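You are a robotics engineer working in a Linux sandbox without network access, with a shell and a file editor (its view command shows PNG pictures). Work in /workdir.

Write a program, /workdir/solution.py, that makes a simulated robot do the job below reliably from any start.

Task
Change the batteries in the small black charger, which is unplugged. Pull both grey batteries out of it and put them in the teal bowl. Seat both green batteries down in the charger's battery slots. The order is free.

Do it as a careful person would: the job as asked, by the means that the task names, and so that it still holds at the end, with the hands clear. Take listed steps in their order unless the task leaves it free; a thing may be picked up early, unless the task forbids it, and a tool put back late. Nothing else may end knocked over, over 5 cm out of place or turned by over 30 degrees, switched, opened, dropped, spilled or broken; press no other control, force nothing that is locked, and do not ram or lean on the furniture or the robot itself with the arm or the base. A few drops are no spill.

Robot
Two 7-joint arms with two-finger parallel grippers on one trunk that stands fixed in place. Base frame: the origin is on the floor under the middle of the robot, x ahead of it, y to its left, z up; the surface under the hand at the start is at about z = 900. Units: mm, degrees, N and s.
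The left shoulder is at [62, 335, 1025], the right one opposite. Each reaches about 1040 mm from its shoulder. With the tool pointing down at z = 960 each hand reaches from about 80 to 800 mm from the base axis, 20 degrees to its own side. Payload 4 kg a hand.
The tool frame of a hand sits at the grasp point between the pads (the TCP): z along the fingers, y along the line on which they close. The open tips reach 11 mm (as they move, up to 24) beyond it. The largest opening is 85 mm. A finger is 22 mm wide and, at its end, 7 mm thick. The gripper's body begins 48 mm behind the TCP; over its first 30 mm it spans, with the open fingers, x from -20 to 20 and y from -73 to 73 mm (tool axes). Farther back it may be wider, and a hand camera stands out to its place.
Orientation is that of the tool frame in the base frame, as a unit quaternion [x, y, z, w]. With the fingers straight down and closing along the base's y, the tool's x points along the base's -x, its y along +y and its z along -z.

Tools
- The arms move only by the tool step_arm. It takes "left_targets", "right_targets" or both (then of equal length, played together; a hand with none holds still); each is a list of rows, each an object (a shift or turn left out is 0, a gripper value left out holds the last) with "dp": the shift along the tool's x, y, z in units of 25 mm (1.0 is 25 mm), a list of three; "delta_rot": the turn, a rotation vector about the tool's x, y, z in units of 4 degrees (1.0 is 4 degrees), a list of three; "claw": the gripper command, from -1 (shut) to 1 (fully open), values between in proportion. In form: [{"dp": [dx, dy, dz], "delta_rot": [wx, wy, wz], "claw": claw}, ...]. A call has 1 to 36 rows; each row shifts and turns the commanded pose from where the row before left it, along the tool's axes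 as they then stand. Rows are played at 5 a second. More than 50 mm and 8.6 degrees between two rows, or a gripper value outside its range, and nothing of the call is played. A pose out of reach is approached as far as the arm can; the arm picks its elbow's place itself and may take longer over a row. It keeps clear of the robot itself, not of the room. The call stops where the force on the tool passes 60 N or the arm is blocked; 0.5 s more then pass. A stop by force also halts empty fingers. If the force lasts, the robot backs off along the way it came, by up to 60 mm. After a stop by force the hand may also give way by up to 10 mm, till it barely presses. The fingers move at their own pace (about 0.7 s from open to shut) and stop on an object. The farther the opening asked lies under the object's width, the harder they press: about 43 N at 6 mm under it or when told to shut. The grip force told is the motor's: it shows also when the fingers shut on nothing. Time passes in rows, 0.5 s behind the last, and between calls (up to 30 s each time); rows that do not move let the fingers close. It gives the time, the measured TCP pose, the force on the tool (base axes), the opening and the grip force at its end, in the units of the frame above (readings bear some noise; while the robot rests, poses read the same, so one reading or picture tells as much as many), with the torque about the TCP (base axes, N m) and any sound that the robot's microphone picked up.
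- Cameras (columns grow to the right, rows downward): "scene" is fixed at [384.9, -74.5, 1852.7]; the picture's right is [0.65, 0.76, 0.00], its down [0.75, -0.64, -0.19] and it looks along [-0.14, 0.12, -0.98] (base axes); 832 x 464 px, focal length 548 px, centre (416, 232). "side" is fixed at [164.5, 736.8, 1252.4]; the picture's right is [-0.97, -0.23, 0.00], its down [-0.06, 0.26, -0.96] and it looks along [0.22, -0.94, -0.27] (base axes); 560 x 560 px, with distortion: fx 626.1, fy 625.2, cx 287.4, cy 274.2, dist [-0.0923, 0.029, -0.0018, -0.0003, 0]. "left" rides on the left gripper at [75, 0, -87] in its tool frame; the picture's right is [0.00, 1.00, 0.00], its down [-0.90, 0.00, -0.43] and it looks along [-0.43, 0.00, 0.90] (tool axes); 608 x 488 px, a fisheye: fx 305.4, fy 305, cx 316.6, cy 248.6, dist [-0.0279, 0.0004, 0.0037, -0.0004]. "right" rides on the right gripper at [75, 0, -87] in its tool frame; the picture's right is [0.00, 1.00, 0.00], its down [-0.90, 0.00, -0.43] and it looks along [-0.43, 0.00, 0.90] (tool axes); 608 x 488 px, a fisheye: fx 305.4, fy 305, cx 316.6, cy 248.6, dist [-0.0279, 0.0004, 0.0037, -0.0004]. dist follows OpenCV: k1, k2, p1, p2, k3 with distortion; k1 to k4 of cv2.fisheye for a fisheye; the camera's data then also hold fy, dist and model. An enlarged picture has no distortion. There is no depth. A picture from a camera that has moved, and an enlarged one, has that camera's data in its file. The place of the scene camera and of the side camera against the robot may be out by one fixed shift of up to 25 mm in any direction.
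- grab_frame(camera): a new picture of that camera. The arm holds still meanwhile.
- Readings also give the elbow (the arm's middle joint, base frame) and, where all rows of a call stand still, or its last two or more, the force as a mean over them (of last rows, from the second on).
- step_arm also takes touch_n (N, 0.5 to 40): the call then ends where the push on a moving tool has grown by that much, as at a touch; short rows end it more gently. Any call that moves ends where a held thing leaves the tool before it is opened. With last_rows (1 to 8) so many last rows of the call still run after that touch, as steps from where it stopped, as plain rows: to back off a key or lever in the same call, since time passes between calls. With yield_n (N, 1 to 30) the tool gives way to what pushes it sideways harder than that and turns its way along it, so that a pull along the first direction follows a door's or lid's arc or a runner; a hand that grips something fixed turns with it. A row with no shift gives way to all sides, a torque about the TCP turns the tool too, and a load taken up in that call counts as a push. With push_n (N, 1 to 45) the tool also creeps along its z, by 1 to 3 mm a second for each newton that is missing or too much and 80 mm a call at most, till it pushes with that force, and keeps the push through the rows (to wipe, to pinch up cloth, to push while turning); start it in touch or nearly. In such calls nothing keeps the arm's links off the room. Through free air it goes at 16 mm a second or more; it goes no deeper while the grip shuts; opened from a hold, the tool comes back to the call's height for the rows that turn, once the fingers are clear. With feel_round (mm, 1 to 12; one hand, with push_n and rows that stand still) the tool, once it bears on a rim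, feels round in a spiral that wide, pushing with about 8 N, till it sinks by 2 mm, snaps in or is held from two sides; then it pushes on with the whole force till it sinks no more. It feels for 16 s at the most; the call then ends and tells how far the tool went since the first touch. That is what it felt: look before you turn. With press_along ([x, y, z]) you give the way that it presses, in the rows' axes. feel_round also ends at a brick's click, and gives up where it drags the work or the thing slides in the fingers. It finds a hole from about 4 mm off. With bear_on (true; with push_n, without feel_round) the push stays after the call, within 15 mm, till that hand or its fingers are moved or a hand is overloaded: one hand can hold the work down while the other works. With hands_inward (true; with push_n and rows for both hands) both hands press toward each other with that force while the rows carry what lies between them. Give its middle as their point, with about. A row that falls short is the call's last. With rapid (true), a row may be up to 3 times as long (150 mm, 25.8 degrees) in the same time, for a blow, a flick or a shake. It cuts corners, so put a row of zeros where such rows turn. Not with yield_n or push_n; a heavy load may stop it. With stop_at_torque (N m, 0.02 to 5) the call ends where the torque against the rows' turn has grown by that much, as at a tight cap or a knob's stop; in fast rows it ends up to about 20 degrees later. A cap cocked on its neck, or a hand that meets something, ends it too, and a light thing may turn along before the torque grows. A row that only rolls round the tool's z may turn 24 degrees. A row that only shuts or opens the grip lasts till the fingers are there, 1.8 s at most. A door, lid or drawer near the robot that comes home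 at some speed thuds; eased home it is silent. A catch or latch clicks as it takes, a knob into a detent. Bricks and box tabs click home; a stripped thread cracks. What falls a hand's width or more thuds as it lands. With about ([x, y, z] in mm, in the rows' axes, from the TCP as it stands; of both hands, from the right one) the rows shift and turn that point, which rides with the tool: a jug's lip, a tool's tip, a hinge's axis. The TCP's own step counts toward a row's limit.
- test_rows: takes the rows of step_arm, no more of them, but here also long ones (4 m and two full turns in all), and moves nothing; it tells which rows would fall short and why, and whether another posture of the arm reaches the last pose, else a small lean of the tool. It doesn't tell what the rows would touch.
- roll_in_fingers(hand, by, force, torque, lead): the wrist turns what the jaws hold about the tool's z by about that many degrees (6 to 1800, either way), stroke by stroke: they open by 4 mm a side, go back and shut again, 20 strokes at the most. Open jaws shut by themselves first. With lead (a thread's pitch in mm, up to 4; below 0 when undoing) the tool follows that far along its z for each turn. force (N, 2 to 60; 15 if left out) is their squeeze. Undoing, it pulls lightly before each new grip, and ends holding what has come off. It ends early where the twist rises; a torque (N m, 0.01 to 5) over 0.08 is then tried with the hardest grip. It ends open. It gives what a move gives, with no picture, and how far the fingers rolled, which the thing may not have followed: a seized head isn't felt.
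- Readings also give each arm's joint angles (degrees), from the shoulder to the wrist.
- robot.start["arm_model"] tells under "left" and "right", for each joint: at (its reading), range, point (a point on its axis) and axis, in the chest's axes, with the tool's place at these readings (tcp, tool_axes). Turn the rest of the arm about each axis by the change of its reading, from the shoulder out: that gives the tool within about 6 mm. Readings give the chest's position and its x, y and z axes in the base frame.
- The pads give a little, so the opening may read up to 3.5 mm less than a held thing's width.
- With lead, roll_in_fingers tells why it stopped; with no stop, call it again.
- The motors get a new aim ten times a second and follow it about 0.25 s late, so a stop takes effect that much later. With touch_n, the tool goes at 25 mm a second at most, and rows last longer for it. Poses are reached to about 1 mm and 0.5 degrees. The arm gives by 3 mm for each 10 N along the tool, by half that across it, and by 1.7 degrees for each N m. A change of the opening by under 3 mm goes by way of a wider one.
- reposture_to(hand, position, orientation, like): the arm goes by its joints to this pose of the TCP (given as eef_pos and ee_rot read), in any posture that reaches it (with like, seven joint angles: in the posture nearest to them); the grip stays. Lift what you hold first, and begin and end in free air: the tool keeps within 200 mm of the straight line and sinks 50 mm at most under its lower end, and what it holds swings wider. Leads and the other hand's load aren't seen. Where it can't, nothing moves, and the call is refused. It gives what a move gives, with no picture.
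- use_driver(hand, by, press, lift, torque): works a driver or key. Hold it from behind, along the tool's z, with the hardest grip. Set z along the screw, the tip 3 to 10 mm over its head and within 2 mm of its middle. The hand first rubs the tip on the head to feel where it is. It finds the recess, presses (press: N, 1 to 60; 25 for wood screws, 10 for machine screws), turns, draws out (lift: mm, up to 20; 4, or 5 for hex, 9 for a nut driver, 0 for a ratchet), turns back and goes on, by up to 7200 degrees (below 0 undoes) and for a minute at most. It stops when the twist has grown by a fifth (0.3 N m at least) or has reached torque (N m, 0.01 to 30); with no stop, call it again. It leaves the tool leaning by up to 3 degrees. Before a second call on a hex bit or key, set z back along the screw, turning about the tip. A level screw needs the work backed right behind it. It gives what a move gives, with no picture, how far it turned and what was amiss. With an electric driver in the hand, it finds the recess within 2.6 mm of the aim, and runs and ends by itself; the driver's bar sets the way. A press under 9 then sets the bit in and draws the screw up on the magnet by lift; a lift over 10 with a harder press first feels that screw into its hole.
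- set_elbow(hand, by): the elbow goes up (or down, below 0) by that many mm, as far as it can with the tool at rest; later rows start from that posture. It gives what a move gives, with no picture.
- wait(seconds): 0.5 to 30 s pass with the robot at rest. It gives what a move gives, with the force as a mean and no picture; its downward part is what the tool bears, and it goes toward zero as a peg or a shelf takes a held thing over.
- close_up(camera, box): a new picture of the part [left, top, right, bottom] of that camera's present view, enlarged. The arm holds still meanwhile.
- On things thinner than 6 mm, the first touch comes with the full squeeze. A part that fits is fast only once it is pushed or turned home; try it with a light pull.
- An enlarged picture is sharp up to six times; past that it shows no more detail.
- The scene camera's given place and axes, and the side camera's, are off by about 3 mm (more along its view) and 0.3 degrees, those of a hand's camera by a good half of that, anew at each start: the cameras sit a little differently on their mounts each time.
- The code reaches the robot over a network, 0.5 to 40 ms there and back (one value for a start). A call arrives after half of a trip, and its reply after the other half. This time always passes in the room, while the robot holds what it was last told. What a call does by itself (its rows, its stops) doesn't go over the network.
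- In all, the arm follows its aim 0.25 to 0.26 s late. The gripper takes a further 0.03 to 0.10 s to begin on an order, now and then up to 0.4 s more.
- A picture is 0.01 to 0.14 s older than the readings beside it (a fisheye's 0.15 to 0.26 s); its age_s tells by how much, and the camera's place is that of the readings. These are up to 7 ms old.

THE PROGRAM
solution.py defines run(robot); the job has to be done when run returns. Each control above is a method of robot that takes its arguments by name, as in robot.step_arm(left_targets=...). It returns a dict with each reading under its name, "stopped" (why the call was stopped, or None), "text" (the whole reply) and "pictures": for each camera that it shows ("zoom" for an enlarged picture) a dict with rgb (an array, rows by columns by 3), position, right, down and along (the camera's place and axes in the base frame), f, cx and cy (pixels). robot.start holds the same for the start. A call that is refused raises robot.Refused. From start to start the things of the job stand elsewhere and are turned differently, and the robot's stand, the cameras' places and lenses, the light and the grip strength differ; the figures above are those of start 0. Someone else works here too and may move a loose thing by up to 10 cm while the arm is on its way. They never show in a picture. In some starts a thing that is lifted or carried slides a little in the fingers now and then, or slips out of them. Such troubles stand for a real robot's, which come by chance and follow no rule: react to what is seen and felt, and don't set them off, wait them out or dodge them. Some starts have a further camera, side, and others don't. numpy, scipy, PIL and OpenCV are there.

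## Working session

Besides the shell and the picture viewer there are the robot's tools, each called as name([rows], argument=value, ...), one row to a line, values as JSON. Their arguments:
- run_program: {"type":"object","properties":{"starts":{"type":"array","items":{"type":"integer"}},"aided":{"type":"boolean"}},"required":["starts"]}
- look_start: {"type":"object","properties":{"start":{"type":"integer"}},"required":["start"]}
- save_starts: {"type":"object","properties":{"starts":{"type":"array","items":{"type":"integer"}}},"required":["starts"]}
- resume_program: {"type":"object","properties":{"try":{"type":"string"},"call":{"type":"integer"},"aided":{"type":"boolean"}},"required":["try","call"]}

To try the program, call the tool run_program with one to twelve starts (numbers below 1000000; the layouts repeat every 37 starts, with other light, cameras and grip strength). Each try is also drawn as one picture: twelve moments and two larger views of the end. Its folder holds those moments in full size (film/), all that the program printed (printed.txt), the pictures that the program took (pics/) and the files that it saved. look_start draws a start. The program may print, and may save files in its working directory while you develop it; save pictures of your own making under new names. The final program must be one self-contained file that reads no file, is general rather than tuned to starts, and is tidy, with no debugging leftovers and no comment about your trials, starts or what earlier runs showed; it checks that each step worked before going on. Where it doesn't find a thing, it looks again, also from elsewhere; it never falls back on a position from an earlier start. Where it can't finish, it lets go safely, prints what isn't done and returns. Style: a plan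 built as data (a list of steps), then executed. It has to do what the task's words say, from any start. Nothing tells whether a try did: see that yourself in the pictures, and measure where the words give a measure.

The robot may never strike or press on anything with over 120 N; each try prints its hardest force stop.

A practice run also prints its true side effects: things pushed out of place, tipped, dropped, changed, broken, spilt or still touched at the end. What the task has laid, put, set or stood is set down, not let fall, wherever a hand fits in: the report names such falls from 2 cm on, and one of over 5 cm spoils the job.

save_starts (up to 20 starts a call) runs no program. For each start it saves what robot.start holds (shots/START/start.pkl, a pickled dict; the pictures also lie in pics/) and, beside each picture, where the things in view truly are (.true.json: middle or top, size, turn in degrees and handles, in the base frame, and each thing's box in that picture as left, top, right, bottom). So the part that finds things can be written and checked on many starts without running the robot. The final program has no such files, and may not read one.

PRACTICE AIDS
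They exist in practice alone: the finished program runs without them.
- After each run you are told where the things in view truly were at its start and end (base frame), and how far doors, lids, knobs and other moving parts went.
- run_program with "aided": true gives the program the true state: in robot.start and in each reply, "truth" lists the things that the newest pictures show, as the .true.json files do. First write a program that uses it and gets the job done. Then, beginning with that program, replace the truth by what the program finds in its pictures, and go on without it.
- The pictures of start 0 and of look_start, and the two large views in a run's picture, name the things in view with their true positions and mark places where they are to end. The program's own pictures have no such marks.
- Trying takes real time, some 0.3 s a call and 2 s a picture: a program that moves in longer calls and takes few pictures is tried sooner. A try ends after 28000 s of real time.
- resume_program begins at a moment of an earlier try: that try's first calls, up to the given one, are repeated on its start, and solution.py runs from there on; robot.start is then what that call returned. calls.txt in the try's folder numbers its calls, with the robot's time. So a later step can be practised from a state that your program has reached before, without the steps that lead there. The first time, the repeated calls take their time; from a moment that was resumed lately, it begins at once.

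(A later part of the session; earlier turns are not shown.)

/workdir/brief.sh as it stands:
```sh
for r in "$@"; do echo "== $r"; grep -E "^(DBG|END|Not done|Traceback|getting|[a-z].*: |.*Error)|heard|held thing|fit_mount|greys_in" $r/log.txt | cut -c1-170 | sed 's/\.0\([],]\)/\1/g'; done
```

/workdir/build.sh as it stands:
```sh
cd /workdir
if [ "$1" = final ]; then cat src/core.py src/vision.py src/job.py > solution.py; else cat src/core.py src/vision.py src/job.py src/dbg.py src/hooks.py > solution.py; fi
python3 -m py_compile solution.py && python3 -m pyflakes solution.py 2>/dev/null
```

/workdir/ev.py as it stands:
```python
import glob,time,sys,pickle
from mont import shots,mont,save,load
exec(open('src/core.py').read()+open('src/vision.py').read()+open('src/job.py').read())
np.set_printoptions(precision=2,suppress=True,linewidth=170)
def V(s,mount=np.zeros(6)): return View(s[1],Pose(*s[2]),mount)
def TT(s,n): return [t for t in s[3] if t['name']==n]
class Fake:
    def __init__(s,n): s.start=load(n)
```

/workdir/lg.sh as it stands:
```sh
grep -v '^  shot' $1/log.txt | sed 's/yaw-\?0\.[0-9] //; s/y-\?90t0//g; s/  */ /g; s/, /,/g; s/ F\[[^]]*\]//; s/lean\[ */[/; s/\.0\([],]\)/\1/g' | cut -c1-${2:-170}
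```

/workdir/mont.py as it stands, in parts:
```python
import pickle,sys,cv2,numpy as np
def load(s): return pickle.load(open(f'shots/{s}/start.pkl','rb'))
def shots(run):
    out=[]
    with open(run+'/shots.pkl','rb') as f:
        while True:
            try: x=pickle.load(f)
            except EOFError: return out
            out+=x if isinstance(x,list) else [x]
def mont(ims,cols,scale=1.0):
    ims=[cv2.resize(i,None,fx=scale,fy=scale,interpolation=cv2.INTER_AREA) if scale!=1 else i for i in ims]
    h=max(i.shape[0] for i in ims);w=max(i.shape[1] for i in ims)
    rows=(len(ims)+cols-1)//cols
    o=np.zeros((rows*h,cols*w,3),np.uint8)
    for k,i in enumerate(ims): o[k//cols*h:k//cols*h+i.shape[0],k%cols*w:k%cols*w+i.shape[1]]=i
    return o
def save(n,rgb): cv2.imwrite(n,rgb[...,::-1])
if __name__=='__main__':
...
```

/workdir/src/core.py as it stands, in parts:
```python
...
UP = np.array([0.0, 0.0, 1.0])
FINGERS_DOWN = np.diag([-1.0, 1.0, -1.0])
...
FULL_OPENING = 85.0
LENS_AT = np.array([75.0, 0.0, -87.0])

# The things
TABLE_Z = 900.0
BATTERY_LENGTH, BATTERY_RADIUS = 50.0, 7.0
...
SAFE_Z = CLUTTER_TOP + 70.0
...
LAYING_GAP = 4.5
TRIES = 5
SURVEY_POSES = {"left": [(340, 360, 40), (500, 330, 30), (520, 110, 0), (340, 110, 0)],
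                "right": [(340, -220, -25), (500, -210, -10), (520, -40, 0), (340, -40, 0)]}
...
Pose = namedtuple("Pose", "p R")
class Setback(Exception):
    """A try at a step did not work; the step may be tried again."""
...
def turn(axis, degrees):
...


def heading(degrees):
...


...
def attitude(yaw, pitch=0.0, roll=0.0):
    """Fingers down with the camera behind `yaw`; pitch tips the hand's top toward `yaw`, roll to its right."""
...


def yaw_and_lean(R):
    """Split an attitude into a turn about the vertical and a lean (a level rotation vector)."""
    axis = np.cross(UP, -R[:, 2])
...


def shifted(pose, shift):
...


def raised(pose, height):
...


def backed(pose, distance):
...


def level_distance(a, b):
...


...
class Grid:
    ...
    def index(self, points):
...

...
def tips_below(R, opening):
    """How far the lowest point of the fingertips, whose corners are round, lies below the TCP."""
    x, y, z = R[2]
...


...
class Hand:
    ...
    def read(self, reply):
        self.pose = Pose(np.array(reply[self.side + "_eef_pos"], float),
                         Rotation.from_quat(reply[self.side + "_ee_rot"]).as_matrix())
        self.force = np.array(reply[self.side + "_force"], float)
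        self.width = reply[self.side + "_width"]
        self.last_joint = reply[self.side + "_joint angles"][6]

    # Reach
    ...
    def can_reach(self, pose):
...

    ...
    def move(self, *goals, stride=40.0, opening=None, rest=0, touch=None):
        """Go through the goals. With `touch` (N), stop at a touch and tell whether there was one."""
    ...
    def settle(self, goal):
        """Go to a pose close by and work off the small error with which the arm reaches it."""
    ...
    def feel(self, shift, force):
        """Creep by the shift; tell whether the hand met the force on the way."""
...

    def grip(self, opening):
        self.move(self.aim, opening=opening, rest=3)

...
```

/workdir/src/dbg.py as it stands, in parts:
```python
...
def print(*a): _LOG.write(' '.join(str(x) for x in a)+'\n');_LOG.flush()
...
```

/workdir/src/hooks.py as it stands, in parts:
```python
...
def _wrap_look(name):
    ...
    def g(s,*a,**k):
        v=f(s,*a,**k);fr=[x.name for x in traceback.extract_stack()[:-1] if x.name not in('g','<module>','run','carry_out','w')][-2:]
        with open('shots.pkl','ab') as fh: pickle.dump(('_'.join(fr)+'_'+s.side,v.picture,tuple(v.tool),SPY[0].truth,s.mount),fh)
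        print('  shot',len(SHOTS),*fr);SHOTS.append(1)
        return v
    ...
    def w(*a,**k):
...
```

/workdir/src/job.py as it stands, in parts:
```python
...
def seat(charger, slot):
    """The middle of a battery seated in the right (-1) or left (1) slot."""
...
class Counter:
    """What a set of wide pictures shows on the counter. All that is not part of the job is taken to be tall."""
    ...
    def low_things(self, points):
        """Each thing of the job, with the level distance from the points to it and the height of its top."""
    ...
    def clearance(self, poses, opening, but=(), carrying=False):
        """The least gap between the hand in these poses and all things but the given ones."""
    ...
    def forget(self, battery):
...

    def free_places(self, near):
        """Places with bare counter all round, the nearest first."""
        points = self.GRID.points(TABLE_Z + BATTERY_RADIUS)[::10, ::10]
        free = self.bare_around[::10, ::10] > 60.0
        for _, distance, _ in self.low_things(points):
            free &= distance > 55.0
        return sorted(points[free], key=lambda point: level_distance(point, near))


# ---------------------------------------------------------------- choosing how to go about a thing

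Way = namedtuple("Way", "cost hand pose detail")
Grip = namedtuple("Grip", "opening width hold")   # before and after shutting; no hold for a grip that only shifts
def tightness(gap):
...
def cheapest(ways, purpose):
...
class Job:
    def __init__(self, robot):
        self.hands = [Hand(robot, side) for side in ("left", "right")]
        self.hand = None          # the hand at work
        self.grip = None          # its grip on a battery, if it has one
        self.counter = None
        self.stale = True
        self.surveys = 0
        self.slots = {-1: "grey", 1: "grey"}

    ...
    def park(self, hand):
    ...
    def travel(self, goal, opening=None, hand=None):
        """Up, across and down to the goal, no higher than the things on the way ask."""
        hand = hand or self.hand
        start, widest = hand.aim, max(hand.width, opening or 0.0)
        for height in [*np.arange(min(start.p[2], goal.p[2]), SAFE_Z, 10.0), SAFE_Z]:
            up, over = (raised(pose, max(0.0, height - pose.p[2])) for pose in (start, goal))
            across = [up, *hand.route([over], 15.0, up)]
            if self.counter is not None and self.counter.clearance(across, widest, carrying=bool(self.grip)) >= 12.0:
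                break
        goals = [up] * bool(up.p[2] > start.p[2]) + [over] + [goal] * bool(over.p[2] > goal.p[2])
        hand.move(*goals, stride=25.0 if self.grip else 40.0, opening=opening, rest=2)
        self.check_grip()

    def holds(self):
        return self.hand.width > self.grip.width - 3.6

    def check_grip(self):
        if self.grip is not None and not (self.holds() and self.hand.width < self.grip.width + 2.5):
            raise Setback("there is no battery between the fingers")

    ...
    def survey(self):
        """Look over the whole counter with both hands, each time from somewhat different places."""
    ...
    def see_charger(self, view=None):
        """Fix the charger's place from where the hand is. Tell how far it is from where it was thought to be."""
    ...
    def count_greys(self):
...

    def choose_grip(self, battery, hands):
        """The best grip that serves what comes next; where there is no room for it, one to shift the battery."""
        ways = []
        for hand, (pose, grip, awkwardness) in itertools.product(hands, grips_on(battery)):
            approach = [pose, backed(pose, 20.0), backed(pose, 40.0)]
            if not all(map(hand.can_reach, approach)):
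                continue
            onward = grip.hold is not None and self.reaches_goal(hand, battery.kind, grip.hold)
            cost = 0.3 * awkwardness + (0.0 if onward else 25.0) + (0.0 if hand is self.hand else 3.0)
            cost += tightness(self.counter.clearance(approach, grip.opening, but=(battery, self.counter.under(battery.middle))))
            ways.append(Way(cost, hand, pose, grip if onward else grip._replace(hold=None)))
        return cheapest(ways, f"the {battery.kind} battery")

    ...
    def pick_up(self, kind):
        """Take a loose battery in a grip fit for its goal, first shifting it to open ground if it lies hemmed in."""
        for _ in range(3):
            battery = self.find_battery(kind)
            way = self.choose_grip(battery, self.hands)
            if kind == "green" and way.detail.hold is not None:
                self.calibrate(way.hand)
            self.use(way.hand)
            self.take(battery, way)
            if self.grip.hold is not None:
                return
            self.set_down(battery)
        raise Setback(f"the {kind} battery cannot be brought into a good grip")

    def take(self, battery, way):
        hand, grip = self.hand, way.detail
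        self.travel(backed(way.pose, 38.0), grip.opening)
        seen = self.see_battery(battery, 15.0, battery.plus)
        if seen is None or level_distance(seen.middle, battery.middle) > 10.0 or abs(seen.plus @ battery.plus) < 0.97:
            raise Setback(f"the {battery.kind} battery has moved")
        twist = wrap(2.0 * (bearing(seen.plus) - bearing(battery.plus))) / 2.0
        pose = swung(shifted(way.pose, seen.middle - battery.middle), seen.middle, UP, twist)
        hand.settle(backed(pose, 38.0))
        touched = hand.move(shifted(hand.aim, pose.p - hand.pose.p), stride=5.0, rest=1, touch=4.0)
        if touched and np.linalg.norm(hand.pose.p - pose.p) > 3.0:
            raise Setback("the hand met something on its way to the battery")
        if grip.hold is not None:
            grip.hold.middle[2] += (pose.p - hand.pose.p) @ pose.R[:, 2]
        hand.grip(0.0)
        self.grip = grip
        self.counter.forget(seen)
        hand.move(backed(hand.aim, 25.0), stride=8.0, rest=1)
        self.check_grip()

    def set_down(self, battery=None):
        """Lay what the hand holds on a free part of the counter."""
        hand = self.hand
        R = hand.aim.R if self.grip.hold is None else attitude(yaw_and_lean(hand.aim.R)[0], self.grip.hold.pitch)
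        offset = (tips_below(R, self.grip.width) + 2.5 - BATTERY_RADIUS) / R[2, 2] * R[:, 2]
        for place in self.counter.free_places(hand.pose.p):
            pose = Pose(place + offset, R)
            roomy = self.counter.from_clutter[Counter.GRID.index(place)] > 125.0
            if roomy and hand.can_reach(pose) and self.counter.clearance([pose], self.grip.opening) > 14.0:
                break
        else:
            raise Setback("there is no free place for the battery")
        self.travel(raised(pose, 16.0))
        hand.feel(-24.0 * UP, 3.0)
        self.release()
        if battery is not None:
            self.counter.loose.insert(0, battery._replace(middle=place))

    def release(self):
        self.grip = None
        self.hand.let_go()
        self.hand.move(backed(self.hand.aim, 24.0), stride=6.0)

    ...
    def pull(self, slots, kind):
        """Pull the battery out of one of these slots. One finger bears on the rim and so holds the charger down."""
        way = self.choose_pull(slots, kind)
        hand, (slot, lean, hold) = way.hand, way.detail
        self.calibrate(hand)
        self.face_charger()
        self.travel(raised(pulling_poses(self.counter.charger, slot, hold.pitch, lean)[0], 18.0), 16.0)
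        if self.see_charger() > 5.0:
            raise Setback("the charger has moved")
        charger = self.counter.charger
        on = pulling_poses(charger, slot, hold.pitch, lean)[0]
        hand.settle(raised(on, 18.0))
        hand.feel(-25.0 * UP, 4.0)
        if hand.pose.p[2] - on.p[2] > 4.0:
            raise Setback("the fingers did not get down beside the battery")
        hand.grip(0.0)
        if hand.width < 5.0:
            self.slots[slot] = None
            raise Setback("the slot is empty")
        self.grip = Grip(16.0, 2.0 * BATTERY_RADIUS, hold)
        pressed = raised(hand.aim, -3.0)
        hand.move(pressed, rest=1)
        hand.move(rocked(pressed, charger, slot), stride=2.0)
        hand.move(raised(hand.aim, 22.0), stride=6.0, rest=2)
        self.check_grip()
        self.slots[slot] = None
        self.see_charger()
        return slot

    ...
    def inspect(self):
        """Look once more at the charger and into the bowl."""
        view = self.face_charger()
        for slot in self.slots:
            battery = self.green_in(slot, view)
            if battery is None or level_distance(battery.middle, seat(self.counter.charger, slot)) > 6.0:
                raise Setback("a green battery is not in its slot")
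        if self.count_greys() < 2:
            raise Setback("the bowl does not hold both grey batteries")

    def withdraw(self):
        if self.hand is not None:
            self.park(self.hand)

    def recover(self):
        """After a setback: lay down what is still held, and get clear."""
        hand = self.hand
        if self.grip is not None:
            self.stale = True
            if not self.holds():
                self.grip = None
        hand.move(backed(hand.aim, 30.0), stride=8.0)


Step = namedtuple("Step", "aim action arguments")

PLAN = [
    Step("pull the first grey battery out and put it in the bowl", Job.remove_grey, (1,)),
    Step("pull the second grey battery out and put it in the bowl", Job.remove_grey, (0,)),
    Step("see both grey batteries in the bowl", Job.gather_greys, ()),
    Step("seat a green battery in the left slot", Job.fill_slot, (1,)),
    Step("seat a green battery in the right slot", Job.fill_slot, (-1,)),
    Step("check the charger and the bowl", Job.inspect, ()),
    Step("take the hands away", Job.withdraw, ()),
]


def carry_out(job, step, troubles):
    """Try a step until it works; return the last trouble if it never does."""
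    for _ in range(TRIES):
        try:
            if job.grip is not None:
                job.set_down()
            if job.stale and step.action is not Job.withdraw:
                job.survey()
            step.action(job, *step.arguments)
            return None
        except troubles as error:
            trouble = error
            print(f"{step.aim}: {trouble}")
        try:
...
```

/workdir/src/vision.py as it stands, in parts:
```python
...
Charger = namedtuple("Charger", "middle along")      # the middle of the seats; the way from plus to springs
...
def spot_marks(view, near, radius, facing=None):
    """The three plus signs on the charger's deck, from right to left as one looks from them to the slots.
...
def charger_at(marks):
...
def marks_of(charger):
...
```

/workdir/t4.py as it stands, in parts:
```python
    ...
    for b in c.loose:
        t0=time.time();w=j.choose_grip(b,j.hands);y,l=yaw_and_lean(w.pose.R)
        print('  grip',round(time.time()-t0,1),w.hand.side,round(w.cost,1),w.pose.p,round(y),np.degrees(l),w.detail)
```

View /workdir/v/a.png

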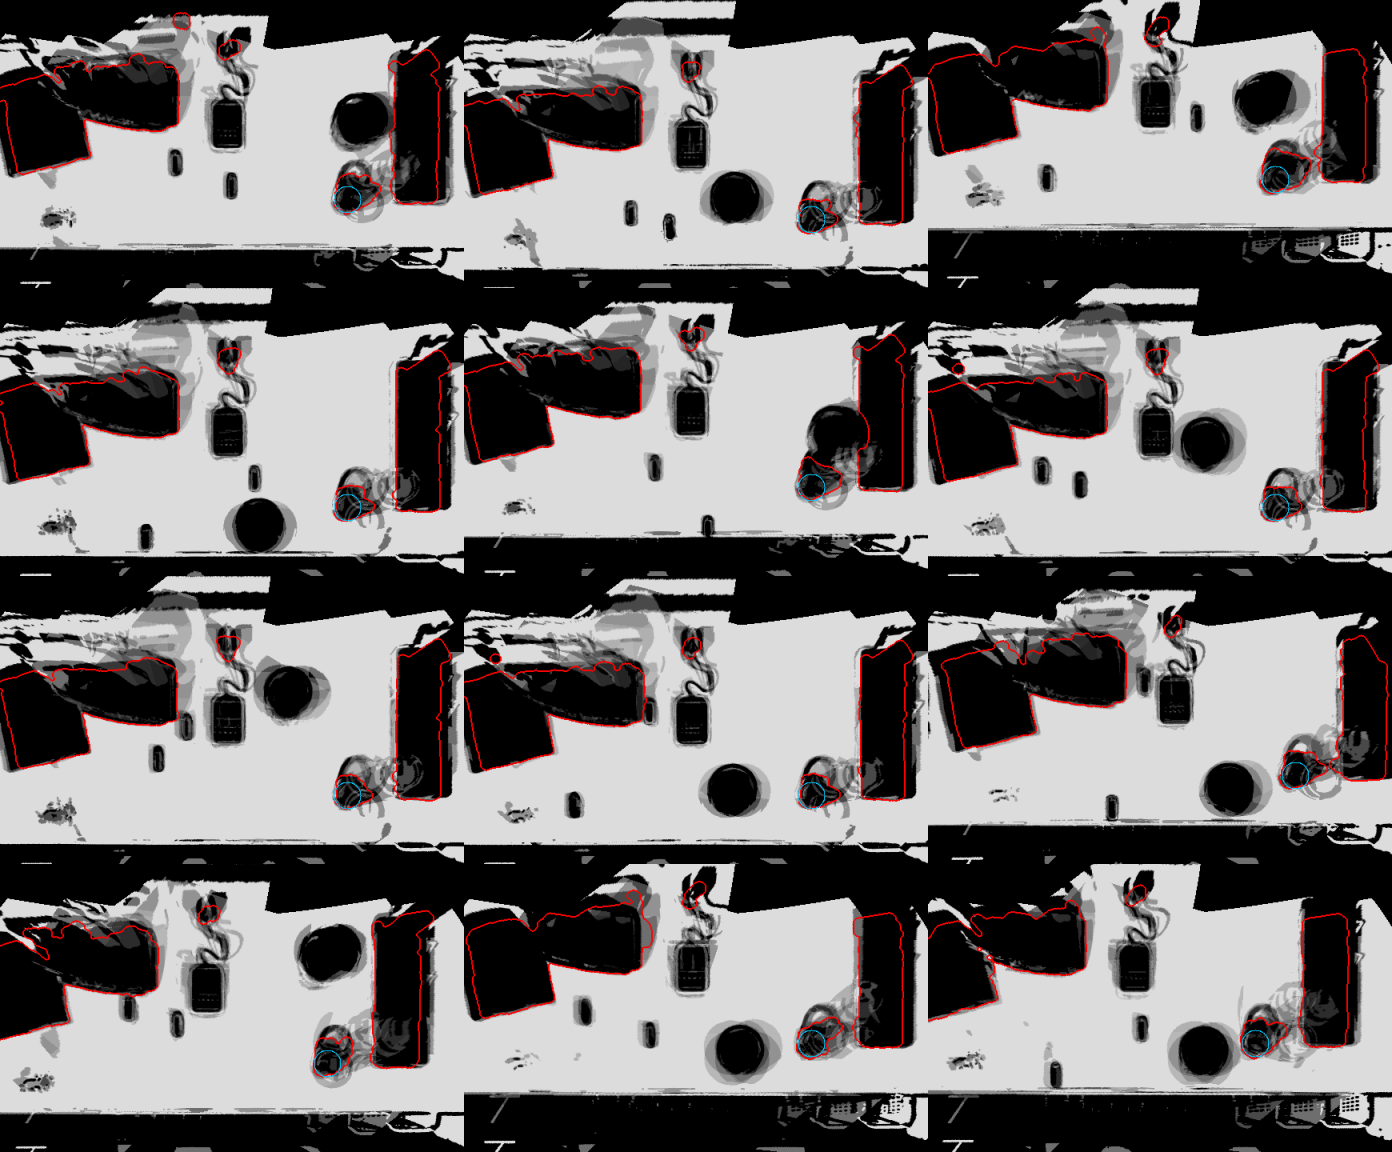

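```bash
cd /workdir && python3 t14.py runs/020_start4[2378] runs/019_start4* 2>&1 | cut -c1-130; sh brief.sh runs/020_start39 runs/020_start4[3678] | cut -c1-120; grep -l "joint [0-9] at" runs/*/log.txt; grep -h -B3 -m1 "joint 1 at" runs/017*/log.txt | cut -c1-330; for r in runs/019_* runs/020_*; do echo $r $(grep -oE " [lr] n[0-9]+ .* J\[[^]]*\]" $r/log.txt | sed -E 's/ ([lr]) .*J\[([^]]*)\]/\1 \2/; s/,//g' | awk '{for(i=2;i<=5;i++){k=$1 i; if(!(k in mn)||$i<mn[k])mn[k]=$i; if(!(k in mx)||$i>mx[k])mx[k]=$i}} END{for(s=0;s<2;s++){h=s?"r":"l"; printf "%s:",h; for(i=2;i<=5;i++)printf " %d..%d",mn[h i],mx[h i]; printf "  "}}'); done
```

```text
start42 22 greys 2.05
start42 30 true [ 8.09 -0.03 20.49] seen (array([ 7.86,  0.  , 21.1 ]), np.float64(-0.6))
start42 31 true [ 7.35 -0.46 20.66] seen (array([ 7.65,  0.  , 20.97]), np.float64(-0.3))
start43 22 greys 2.14
start43 30 true [ 8.11  0.   22.05] seen (array([ 9.8,  0. , 21.5]), np.float64(-1.0))
start43 31 true [ 7.99  0.4  22.59] seen (array([ 9.82,  0.  , 21.61]), np.float64(-1.3))
start43 35 true [ 8.21  0.42 21.11] seen (array([ 8.97,  0.  , 21.1 ]), np.float64(-0.3))
start43 36 true [ 8.73 -0.03 20.52] seen (array([ 8.78,  0.  , 21.09]), np.float64(-0.3))
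start43 40 greys 2.13
start47 22 greys 2.07
start47 30 true [ 8.14  0.07 21.62] seen (array([ 8.4 ,  0.  , 21.06]), np.float64(-0.3))
start47 31 true [ 7.87  0.17 21.39] seen (array([ 8.23,  0.  , 21.16]), np.float64(-0.6))
start47 35 true [10.2   0.08 19.99] seen (array([ 9.5 ,  0.  , 20.78]), np.float64(0.6))
start47 36 true [ 9.92  0.22 20.08] seen (array([ 9.5 ,  0.  , 20.78]), np.float64(0.6))
start47 40 greys 2.03
start48 22 greys 1.99
start48 30 true [ 7.19  0.36 20.96] seen (array([ 7.41,  0.  , 20.76]), np.float64(0.2))
start48 31 true [ 7.11 -0.5  20.25] seen (array([ 7.44,  0.  , 20.99]), np.float64(-0.3))
start48 35 true [ 8.98 -0.4  21.91] seen (array([10.99,  0.  , 18.94]), np.float64(4.2))
start48 36 true [ 8.89  0.17 22.27] seen (array([11.19,  0.  , 18.81]), np.float64(4.4))
start48 40 greys 1.98
start41 22 greys 2.07
start41 30 true [ 2.96 -0.34 25.41] seen (array([ 3.64,  0.  , 24.88]), np.float64(13.7))
start41 41 true [ 2.82 -0.23 23.62] seen (array([ 2.93,  0.  , 24.05]), np.float64(14.8))
start41 52 true [ 4.28 -0.21 20.79] seen (array([ 5.18,  0.  , 20.91]), np.float64(-0.7))
start41 53 true [ 3.99  0.17 21.28] seen (array([ 5.18,  0.  , 20.91]), np.float64(-0.7))
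start41 54 true [ 4.4  -0.33 21.67] seen (array([ 5.37,  0.  , 20.92]), np.float64(-0.7))
start41 60 true [ 3.84 -0.5  19.72] seen (array([ 3.8 ,  0.  , 20.38]), np.float64(0.2))
start41 61 true [ 3.49  0.01 19.1 ] seen (array([ 3.42,  0.  , 20.35]), np.float64(0.2))
start41 65 greys 2.07
start44 22 greys 1.99
start44 32 true [ 5.22 -0.3  19.  ] seen (array([ 4.75,  0.  , 20.56]), np.float64(0.0))
start44 33 true [ 5.13  0.1  18.82] seen (array([ 4.75,  0.  , 20.56]), np.float64(0.0))
start44 37 true [ 4.41 -0.07 21.67] seen (array([ 5.76,  0.  , 20.96]), np.float64(-0.7))
start44 38 true [ 4.37 -0.54 21.91] seen (array([ 5.8 ,  0.  , 21.17]), np.float64(-1.2))
start44 42 greys 1.99
== runs/020_start39
> fit_mount ([-0.18, 0, 2.59, 0.14, -0.03, 0.04],0.29)
> greys_in_bowl 2.05
> fit_mount ([-0.41, 0.18, 1.94, -0.09, -0.03, -0.02],0.15)
DBG press -0.6 -0.7 -0.7
DBG press -1.5 -0.6 -0.9
> greys_in_bowl 2.05
END calls 136 shots 41 cpu 25 t 227.7
== runs/020_start43
> fit_mount ([1.15, -1.29, 0.21, -0.09, 0.06, -0.03],0.30)
> greys_in_bowl 2.14
> fit_mount ([-0.34, -0.92, 3.24, -0.01, 0.04, -0.07],0.18)
DBG press -0.7 -0.5 -0.3
DBG press 0.5 -0.6 -0.4
> greys_in_bowl 2.13
END calls 138 shots 41 cpu 24 t 227.8
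== runs/020_start46
> fit_mount ([-0.15, 0.33, -0.62, 0.01, 0.05, 0.06],0.26)
pull the first grey battery out and put it in the bowl: the fingers did not get down beside the battery
> greys_in_bowl 1.82
DBG press -1.9 -0.7 -0.7
> fit_mount ([0.5, 1.23, 1.71, 0.07, -0.03, -0.04],0.33)
DBG press -0.5 -0.6 -0.7
> greys_in_bowl 1.87
END calls 142 shots 43 cpu 27 t 231.2
== runs/020_start47
> fit_mount ([0.54, -0.87, 0.44, -0.01, 0.1, -0.03],0.16)
> greys_in_bowl 2.07
> fit_mount ([-0.92, 0.25, 2.47, 0.04, -0.01, 0.02],0.12)
DBG press 0.6 -0.5 -0.7
DBG press -1.7 -0.6 -0.8
> greys_in_bowl 2.04
END calls 143 shots 41 cpu 25 t 242.8
== runs/020_start48
> fit_mount ([0.04, -0.17, -1.42, 0.03, -0.1, 0.01],0.14)
> greys_in_bowl 2.02
> fit_mount ([-0.88, 0.57, 3.96, -0.03, -0.04, -0.01],0.13)
DBG press 0.5 -0.6 -0.6
DBG press -1.5 -0.6 -0.4
> greys_in_bowl 1.98
END calls 137 shots 41 cpu 24 t 224.7
runs/017_start61/log.txt
runs/020_start42/log.txt
  #310 t526.8 l n9 [479.9, 158.9, 926.3] yaw-174.8 lean[-0.1 -0. ] F[-0.7, 0.1, -0.5] w26.1   
  #311 t528.5 l n4 [480.0, 158.9, 926.5] yaw-174.8 lean[-0.1 -0. ] F[-0.6, -0.1, -0.2] w13.3   | gr(484,159,907)y95t15
  #312 t530.0 l n5 [480.8, 159.1, 951.5] yaw-174.8 lean[-0.1 -0. ] F[0.6, 0.1, -0.6] w13.3   | gr(485,159,932)y95t15
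  #313 t532.2 l n11 [556.3, 109.6, 1021.9] yaw-174.7 lean[-1.2 11.2] F[0.3, -0.1, 0.2] w13.3  ['left hand out of reach, approached as far as the arm can: row 7 (row 7: joint 1 at its end (1 is at the shoulder); short by 6.0 mm and 1.0 degrees)'] | gr(557,109,1002)y98t19
runs/019_start41 l: -20..51 -12..53 -29..22 -33..152 r: -24..66 -14..53 -26..37 -29..161
runs/019_start44 l: -136..60 -29..54 -129..16 -140..174 r: -3..64 -13..53 -19..34 -30..160
runs/019_start66 l: -10..58 -13..54 -15..23 -32..149 r: -43..59 -14..56 -46..39 -132..165
runs/019_start77 l: -21..57 -13..44 -20..44 -13..157 r: -7..61 -14..62 -22..33 -31..157
runs/020_start39 l: 3..68 -14..47 -5..53 -20..152 r: -16..58 -13..55 -17..34 -26..161
runs/020_start42 l: -109..17 11..57 -130..-35 -54..143 r: 2..68 -14..53 -14..40 -27..163
runs/020_start43 l: 0..56 -14..57 -6..55 -29..156 r: -9..52 -14..56 -14..33 -24..162
runs/020_start46 l: -24..46 -12..41 -34..19 -37..153 r: 0..67 -14..53 -16..39 -27..162
runs/020_start47 l: -16..71 -13..47 -17..33 -49..151 r: 15..61 -18..55 -11..46 -23..160
runs/020_start48 l: 30..84 -27..53 25..99 5..172 r: -22..58 -12..54 -30..22 -35..153
```

```bash
cd /workdir && sh lg.sh runs/020_start46 220 | grep -B12 -A22 "did not get down"; grep -h "see_charger" -A3 runs/020_*/log.txt | grep -c TOUCH; for r in runs/019_* runs/020_*; do echo $r $(grep -E "w1[56]\.[0-9].*TOUCH" $r/log.txt | grep -oE "\[[0-9. ,-]+\] yaw[^F]*" | head -4); done
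```

```text
 #20 t34.6 r n8 [554.2,32.7,1047.8] yaw3.0 [0. -0.1] w0.0 J[35,45,-2,146] 
 #22 t38.0 r n3 [537.8,30.9,1037.4] [0. -0.1] w0.0 J[36,42,-2,142] 
 #24 t39.7 r n4 [543,31.3,982.6] [0. -0.1] w0.0 J[36,43,0,143] 
 #26 t43.7 r n15 [501.6,-40.8,997.8] yaw-89.5 [0.1 -0.2] w0.0 J[43,32,18,65] 
 #28 t47.6 r n15 [422.1,28.6,998.5] yaw-179.7 [0.2 -0.1] w0.0 J[67,32,39,-27] 
> fit_mount ([-0.15,0.33,-0.62,0.01,0.05,0.06],0.26)
 #30 t53.9 r n27 [556.6,29.6,997] [0. -0.] w0.0 J[35,45,-1,144] 
> see_charger ([537.01,29.54,931],[1,0,-0])
 #32 t55.7 r n4 [537,15.9,969.8] [6.8 0.2] w16.3 J[30,39,-4,147] 
> see_charger ([537.18,29.57,931],[1,0.01,-0])
 #34 t57.1 r n2 [537.1,15,969.7] [6.8 0.3] w16.3 J[30,39,-4,147] 
 #35 t59.6 r n14 [537,14.6,956.7] [6.7 0.3] w16.3 J[30,39,-4,147] TOUCH 
pull the first grey battery out and put it in the bowl: the fingers did not get down beside the battery
 #36 t60.9 r n4 [537.3,11.7,986.2] [6.8 0.1] w16.3 J[30,38,-4,147] 
> choose_pull Way(0,right,[537.2 15.1 951.3],y0,(-1,7.00,([0,0,20.5],0.00)))
 #37 t62.9 r n3 [557.5,28.6,996.1] [0.3 -0.3] w16.3 J[34,44,-2,143] 
> see_charger ([537.07,29.55,931],[1,0.01,-0])
 #39 t64.7 r n4 [536.5,14.9,969.8] [7.2 -0.2] w16.3 J[29,38,-5,146] 
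> see_charger ([537.07,29.87,931],[1,0.01,-0])
 #41 t67.8 r n14 [537.2,15.2,952.5] [7.1 -0.2] w16.3 J[29,39,-5,146] TOUCH | ch(531,30,916)
 #42 t69.3 r n4 [537.1,15,952.5] [7.1 -0.1] w13.6 J[29,39,-5,146] | Sr1.0 ch(530,29,916) sp(537,17,932) sp(537,41,932)
 #43 t70.3 r n2 [537.6,15.5,952.2] [7.1 -0.3] w13.6 J[29,39,-5,146] | ch(531,30,916) sp(537,18,932) sp(537,42,932)
 #44 t72.6 r n9 [537.5,8.8,956] [25.4 -0.5] w13.6 J[13,35,-16,162] | Sr0.6 sp(537,17,937)y90t18 sp(537,43,932)
 #45 t74.3 r n6 [537,7.3,975.1] [25.2 -0.1] w13.6 J[13,34,-16,161] | Sr0.0 ch(530,30,916) sp(536,42,932) sp(537,16,956)y90t18
> see_charger ([536.74,29.34,931],[1,0.01,-0])
 #47 t78.1 r n14 [295.8,-60.3,993.1] [0.3 -0.1] w13.6 J[35,10,-15,128] | sp(295,-60,973)y90t7
> see_bowl [293,-47.5,904]
 #49 t80.8 r n10 [293.9,-59.9,951.9] [0.3 -0.1] w13.6 J[36,13,-15,126] | sp(293,-60,931)y90t7
 #50 t83.8 r n15 [293.1,-60.8,931.9] [0.3 -0.2] w13.6 J[36,15,-15,125] TOUCH | sp(293,-61,911)y90t7
 #51 t85.3 r n4 [292.9,-59.8,931.6] [0.3 -0.2] w17.6 J[36,15,-15,125] | sp(293,-61,911)y90t4
 #52 t87.0 r n5 [293,-60.8,954.8] [0.3 -0.1] w17.6 J[35,13,-15,126] | sp(293,-56,911)y90t51
 #53 t87.7 r n1 [293.6,-61.7,985.2] [0.5 -0.2] w17.6 J[35,10,-16,127] 
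> choose_pull Way(0,right,[536.6 39.6 951.4],y1,(1,-5.00,([0,0,20.5],0.00)))
 #54 t90.5 r n9 [556.5,29.5,997] [0.2 0. ] w17.6 J[31,45,-11,140] 
> see_charger ([537.45,29.92,931],[1,0.01,-0])
32
runs/019_start41 [538.4, 16.8, 952.3] yaw0.2 lean[7. 0.] [536.0, 38.4, 949.2] yaw0.5 lean[ 5.2 -0.1]
runs/019_start44 [536.9, 15.1, 952.2] yaw0.2 lean[6.7 0. ] [534.9, 37.6, 949.2] yaw0.6 lean[5. 0.3]
runs/019_start66 [584.3, -33.5, 953.1] yaw-0.2 lean[ 6.9 -9.9] [587.1, -7.5, 954.5] yaw0.6 lean[5. 0.]
runs/019_start77 [587.0, 66.6, 952.4] yaw0.5 lean[6.9 0.1] [579.5, 89.8, 951.2] yaw0.2 lean[ 5.2 -14.7]
runs/020_start39 [586.3, 15.6, 952.2] yaw0.3 lean[7.1 0.1] [583.9, 39.5, 950.7] yaw-0.1 lean[ 5. -9.9]
runs/020_start42 [537.6, 15.5, 952.3] yaw0.1 lean[ 7.1 -0.1] [534.6, 38.8, 949.1] yaw0.7 lean[4.6 0. ]
runs/020_start43 [636.9, 17.6, 952.6] yaw0.1 lean[ 7. -0.1] [632.6, 40.7, 951.1] yaw-1.0 lean[ 4.7 -14.8]
runs/020_start46 [537.0, 14.6, 956.7] yaw0.5 lean[6.7 0.3] [537.2, 15.2, 952.5] yaw0.0 lean[ 7.1 -0.2] [538.1, 37.9, 949.0] yaw0.6 lean[4.8 0. ]
runs/020_start47 [582.2, 16.7, 953.3] yaw-0.7 lean[ 6.8 -15. ] [583.1, 42.4, 950.6] yaw-0.1 lean[ 4.7 -10. ]
runs/020_start48 [538.9, 16.2, 952.2] yaw-0.0 lean[ 7.1 -0. ] [536.6, 40.8, 948.9] yaw0.2 lean[5. 0.]
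```

```bash
cd /workdir && cat > t17.py <<'E'
from ev import *
for r in sys.argv[1:]:
  out=[]
  for i,s in enumerate(shots(r)):
    if s[0].startswith('pull_see_charger'):
        v=V(s,s[4]);t=TT(s,'battery charger')[0];c=Charger(np.array(t['centre'],float)+[7,0,15],heading(t['yaw']+90))
        m=spot_marks(v,marks_of(c)[1],32.,c.along)
        out.append('None' if m is None else f"{(charger_at(m).middle-c.middle)[:2].round(1)}/{np.linalg.norm(m[2]-m[0]):.1f}")
  print(r[5:],*out)
E
python3 t17.py runs/019_* runs/020_*
```

```text
019_start41 [0.7 0.6]/22.0 [-0.1  1. ]/22.0 [-0.2  0.6]/22.0 [-0.2 -0. ]/22.0
019_start44 [-0.6 -0.5]/22.0 [-0.8  0.1]/22.0 [-0.9 -0.3]/22.0 [-1.1 -0.7]/22.1
019_start66 [-0.   1.8]/22.1 [-0.7  2.2]/22.1 [-0.7  2. ]/22.1 [-1.3  0.9]/21.9
019_start77 [-0.3 -0.1]/22.0 [-0.8 -0.2]/22.0 [-0.6 -0.3]/22.2 [-0.4 -0.3]/21.9
020_start39 [-0.4  0.1]/21.7 [-1.   0.6]/21.8 [-0.5  0.2]/21.7 [ 0.1 -0.4]/21.7
020_start42 [ 0.1 -0.4]/21.9 [0.2 0.4]/22.0 [0.1 0. ]/22.0 [ 0.1 -0.5]/21.9
020_start43 [0.1 0.4]/21.9 [-0.1  1.4]/21.9 [0.1 0.6]/22.0 [ 0.7 -0.3]/21.9
020_start46 [ 0.2 -0.4]/22.2 [ 0.1 -0.1]/22.2 [-0.3 -0.7]/22.2 [-0.  -1.1]/22.2 [-0.6 -0.8]/22.2
020_start47 [1.1 1.2]/22.2 [0.7 0.9]/22.2 [0.6 0.6]/22.2 [-0.   1.2]/22.2
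020_start48 [ 0.6 -0. ]/22.1 [0.7 0.1]/22.0 [ 0.6 -0.4]/22.0 [ 0.1 -0.3]/22.0
```

```bash
cd /workdir && cp -r src src_bak21 && python3 - <<'E'
p='src/job.py';s=open(p).read()
def rep(a,b,n=1):
    global s
    assert s.count(a)==n,(a,s.count(a));s=s.replace(a,b)
def between(a,b,new):
    global s
    i=s.index(a);j=s.index(b,i) if b else len(s);s=s[:i]+new+s[j:]
between('    def free_places','\n\n# ---------------------------------------------------------------- choosing','''    def free_places(self):
        """Places for a battery with bare counter all round."""
        points = self.GRID.points(TABLE_Z + BATTERY_RADIUS)[::12, ::12]
        free = self.bare_around[::12, ::12] > 45.0
        for _, distance, _ in self.low_things(points):
            free &= distance > 45.0
        return points[free]
''')
between('    def set_down(self','    def release','''    def ways_to_set_down(self):
        hand = self.hand
        for place, turned in itertools.product(self.counter.free_places(), (0.0, 50.0, -50.0, 100.0, -100.0)):
            R = turn(UP, turned) @ self.taken_with
            pose = Pose(place + (tips_below(R, self.grip.width) + 2.5 - BATTERY_RADIUS) / R[2, 2] * R[:, 2], R)
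            if hand.can_reach(pose) and hand.can_reach(backed(pose, 30.0)):
                crowding = max(0.0, 130.0 - self.counter.from_clutter[Counter.GRID.index(place)])
                cost = tightness(self.counter.clearance([pose], self.grip.opening)) + 0.2 * crowding
                yield Way(cost + 0.02 * (level_distance(place, hand.pose.p) + abs(turned)), hand, pose, place)

    def set_down(self):
        """Lay what the hand holds on a roomy part of the counter, and tell where."""
        way = cheapest(self.ways_to_set_down(), "a free place on the counter")
        self.travel(raised(way.pose, 16.0))
        self.let_down()
        return way.detail

    def let_down(self):
        """Lower what the hand holds until it rests on something, and let go."""
        self.hand.feel((TABLE_Z + 12.0 - self.hand.aim.p[2]) * UP, 3.0)
        self.release()

''')
rep('''            self.set_down(battery)
''','''            self.counter.loose.insert(0, battery._replace(middle=self.set_down()))
''')
rep("        self.grip = grip\n        self.counter.forget(seen)","        self.grip, self.taken_with = grip, pose.R\n        self.counter.forget(seen)")
rep("        self.grip = Grip(16.0, 2.0 * BATTERY_RADIUS, hold)\n","        self.grip, self.taken_with = Grip(16.0, 2.0 * BATTERY_RADIUS, hold), on.R\n")
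rep("        self.counter = None\n","        self.taken_with = None    # its attitude when it took that battery\n        self.counter = None\n")
rep("choose_grip(self, battery, hands)","choose_grip(self, battery)");rep("itertools.product(hands, grips_on","itertools.product(self.hands, grips_on");rep("choose_grip(battery, self.hands)","choose_grip(battery)")
between('''        hand.settle(raised(on, 18.0))''','        hand.grip(0.0)\n        if hand.width < 5.0','''        for aside in (0.0, -0.9 * slot, 0.9 * slot):
            hand.settle(shifted(raised(on, 18.0), aside * np.cross(UP, charger.along)))
            hand.feel(-25.0 * UP, 4.0)
            if hand.pose.p[2] - on.p[2] < 4.0:
                break
        else:
            raise Setback("the fingers did not get down beside the battery")
''')
rep('''        self.check_grip()
        self.slots[slot] = None
        self.see_charger()
        return slot
''','''        self.check_grip()
        if self.see_charger() > 12.0:
            self.counter.charger = charger
            hand.move(raised(pressed, 22.0), stride=2.0)
            self.let_down()
            raise Setback("the charger came up with the battery")
        self.slots[slot] = None
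''')
between('    def withdraw(self):',None,'''    def withdraw(self):
        if self.hand is not None:
            self.park(self.hand)

    # Setbacks

    def get_clear(self):
        """Back away from what the hand was at, and take note of a battery that it has lost."""
        hand = self.hand
        if self.grip is not None and not self.holds():
            self.grip = None
        if hand.pose.p[2] < TABLE_Z + 100.0:
            hand.move(backed(hand.aim, 30.0), stride=8.0)
        hand.unwind()

    def recover(self):
        """After a setback: get clear, and lay down what is still held, if need be on the spot."""
        self.stale |= self.grip is not None
        for lay_down in (self.set_down, self.set_down, self.let_down):
            try:
                self.get_clear()
                if self.grip is not None:
                    lay_down()
                return
            except self.troubles as trouble:
                print(f"getting clear: {trouble}")

    def carry_out(self, step):
        """Try a step until it works; return the last trouble if it never does."""
        for _ in range(TRIES):
            try:
                if self.stale and step.needs_survey:
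                    self.survey()
                step.action(self, *step.arguments)
                return None
            except self.troubles as error:
                trouble = error
                print(f"{step.aim}: {trouble}")
            self.recover()
        return trouble


Step = namedtuple("Step", "aim action arguments needs_survey", defaults=((), True))

PLAN = [
    Step("pull the first grey battery out and put it in the bowl", Job.remove_grey, (1,)),
    Step("pull the second grey battery out and put it in the bowl", Job.remove_grey, (0,)),
    Step("see both grey batteries in the bowl", Job.gather_greys),
    Step("seat a green battery in the left slot", Job.fill_slot, (1,)),
    Step("seat a green battery in the right slot", Job.fill_slot, (-1,)),
    Step("check the charger and the bowl", Job.inspect),
    Step("take the hands away", Job.withdraw, needs_survey=False),
]


def run(robot):
    job = Job(robot)
    for _ in range(ROUNDS):
        outcomes = [(step, job.carry_out(step)) for step in PLAN]
        undone = [(step, trouble) for step, trouble in outcomes if trouble is not None]
        if not undone:
            break
    for step, trouble in undone:
        print(f"Not done: {step.aim} ({trouble}).")
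''')
rep('''        self.hand = None          # the hand at work''','''        self.troubles = (Setback, robot.Refused)
        self.hand = None          # the hand at work''')
between('''            if battery is None or level_distance(battery.middle, seat(self.counter.charger, slot)) > 6.0''','        if self.count_greys() < 2','''            if battery is None or level_distance(battery.middle, seat(self.counter.charger, slot)) > 6.0:
                if self.slots[slot] == "seated":
                    self.slots[slot] = "green"
                raise Setback("a green battery is not in its slot")
''')
open(p,'w').write(s)
p='src/core.py';s=open(p).read()
rep("TRIES = 5\n","TRIES = 4                # at each step\nROUNDS = 3               # through the plan\n")
rep('''        self.last_joint = reply[self.side + "_joint angles"][6]''','''        self.joints = reply[self.side + "_joint angles"]''')
rep("self.last_joint\n","self.joints[6]\n")
rep('''    def grip(self, opening):''','''    def unwind(self):
        """If the shoulder has wound up to the end of its range, rise well clear and take up the plain posture."""
        if max(abs(self.joints[0]), abs(self.joints[2])) > WOUND_UP:
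            self.move(raised(self.aim, max(SAFE_Z + 30.0 - self.aim.p[2], 0.0)), rest=2)
            self.read(self.robot.reposture_to(hand=self.side, position=self.pose.p.tolist(), like=PLAIN_POSTURE,
                                              orientation=Rotation.from_matrix(self.pose.R).as_quat().tolist()))
            self.aim = self.pose

    def grip(self, opening):''')
rep("LENS_AT = np.array([75.0, 0.0, -87.0])\n","LENS_AT = np.array([75.0, 0.0, -87.0])\nPLAIN_POSTURE = [20.0, 25.0, 0.0, 80.0, 0.0, 75.0, 90.0]\nWOUND_UP = 165.0\n")
open(p,'w').write(s)
E
sed -i 's/choose_grip(b,j.hands)/choose_grip(b)/' t4.py
sed -i "s/x.name not in('g','<module>','run','carry_out','w')/x.name not in('g','<module>','run','carry_out','w','<listcomp>')/" src/hooks.py
sh build.sh; python3 t7.py runs/015_start61 2>&1 | tail -8; cat > t18.py <<'E'
from ev import *
for r in sys.argv[1:]:
    S=[s for s in shots(r) if 'survey' in s[0]][:8];c=Counter([V(s) for s in S])
    j=Job(Fake(0));j.counter=c
    for h in j.hands:
        j.hand=h;h.pose=Pose(np.array([400,100,950.]),FINGERS_DOWN)
        for R in(attitude(0,30),attitude(180,-45),attitude(90,0)):
            j.taken_with=R;j.grip=Grip(26,14,None);t0=time.time();w=cheapest(j.ways_to_set_down(),'');print(r[9:],h.side,round(w.cost,1),w.detail,round(yaw_and_lean(w.pose.R)[0]),round(time.time()-t0,1))
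E
python3 t18.py runs/020_start42 runs/019_start66
```

```text
   left 4 [602.63  82.11 997.  ] 4 [-0.  0.] 13.5
   box [202, 76, 430, 304]
   left 7 [ 502.86  -56.13 1057.  ] 4 [-0.  0.] 13.5
   left 4 [ 512.84  -55.43 1017.  ] 4 [-0.  0.] 13.5
   box [206, 18, 425, 237]
take the hands away
   left 16 [ 270.  420. 1150.] 50 [-0.  0.] 0.0
90Traceback (most recent call last):
  File "/workdir/t18.py", line 4, in <module>
    j=Job(Fake(0));j.counter=c
  File "<string>", line 776, in __init__
AttributeError: 'Fake' object has no attribute 'Refused'
```

```bash
cd /workdir && sed -i 's/s.start=load(n)/s.start=load(n);s.Refused=KeyError/' ev.py && python3 t18.py runs/020_start42 runs/019_start66
```

```text
start42 left 1.2 [396.  40. 907.] 0 0.8
start42 left 2.5 [420.  88. 907.] -80 0.6
start42 left 0.5 [420.  88. 907.] 90 0.5
start42 right 1.2 [396.  40. 907.] 0 0.6
start42 right 2.6 [276. 136. 907.] 180 0.7
start42 right 0.5 [420.  88. 907.] 90 0.6
start66 left 0.3 [396.  88. 907.] 0 0.9
start66 left 0.9 [372.  64. 907.] 180 1.0
start66 left 0.3 [396.  88. 907.] 90 1.0
start66 right 0.3 [396.  88. 907.] 0 1.0
start66 right 0.9 [372.  64. 907.] 180 1.0
start66 right 0.3 [396.  88. 907.] 90 1.1
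```

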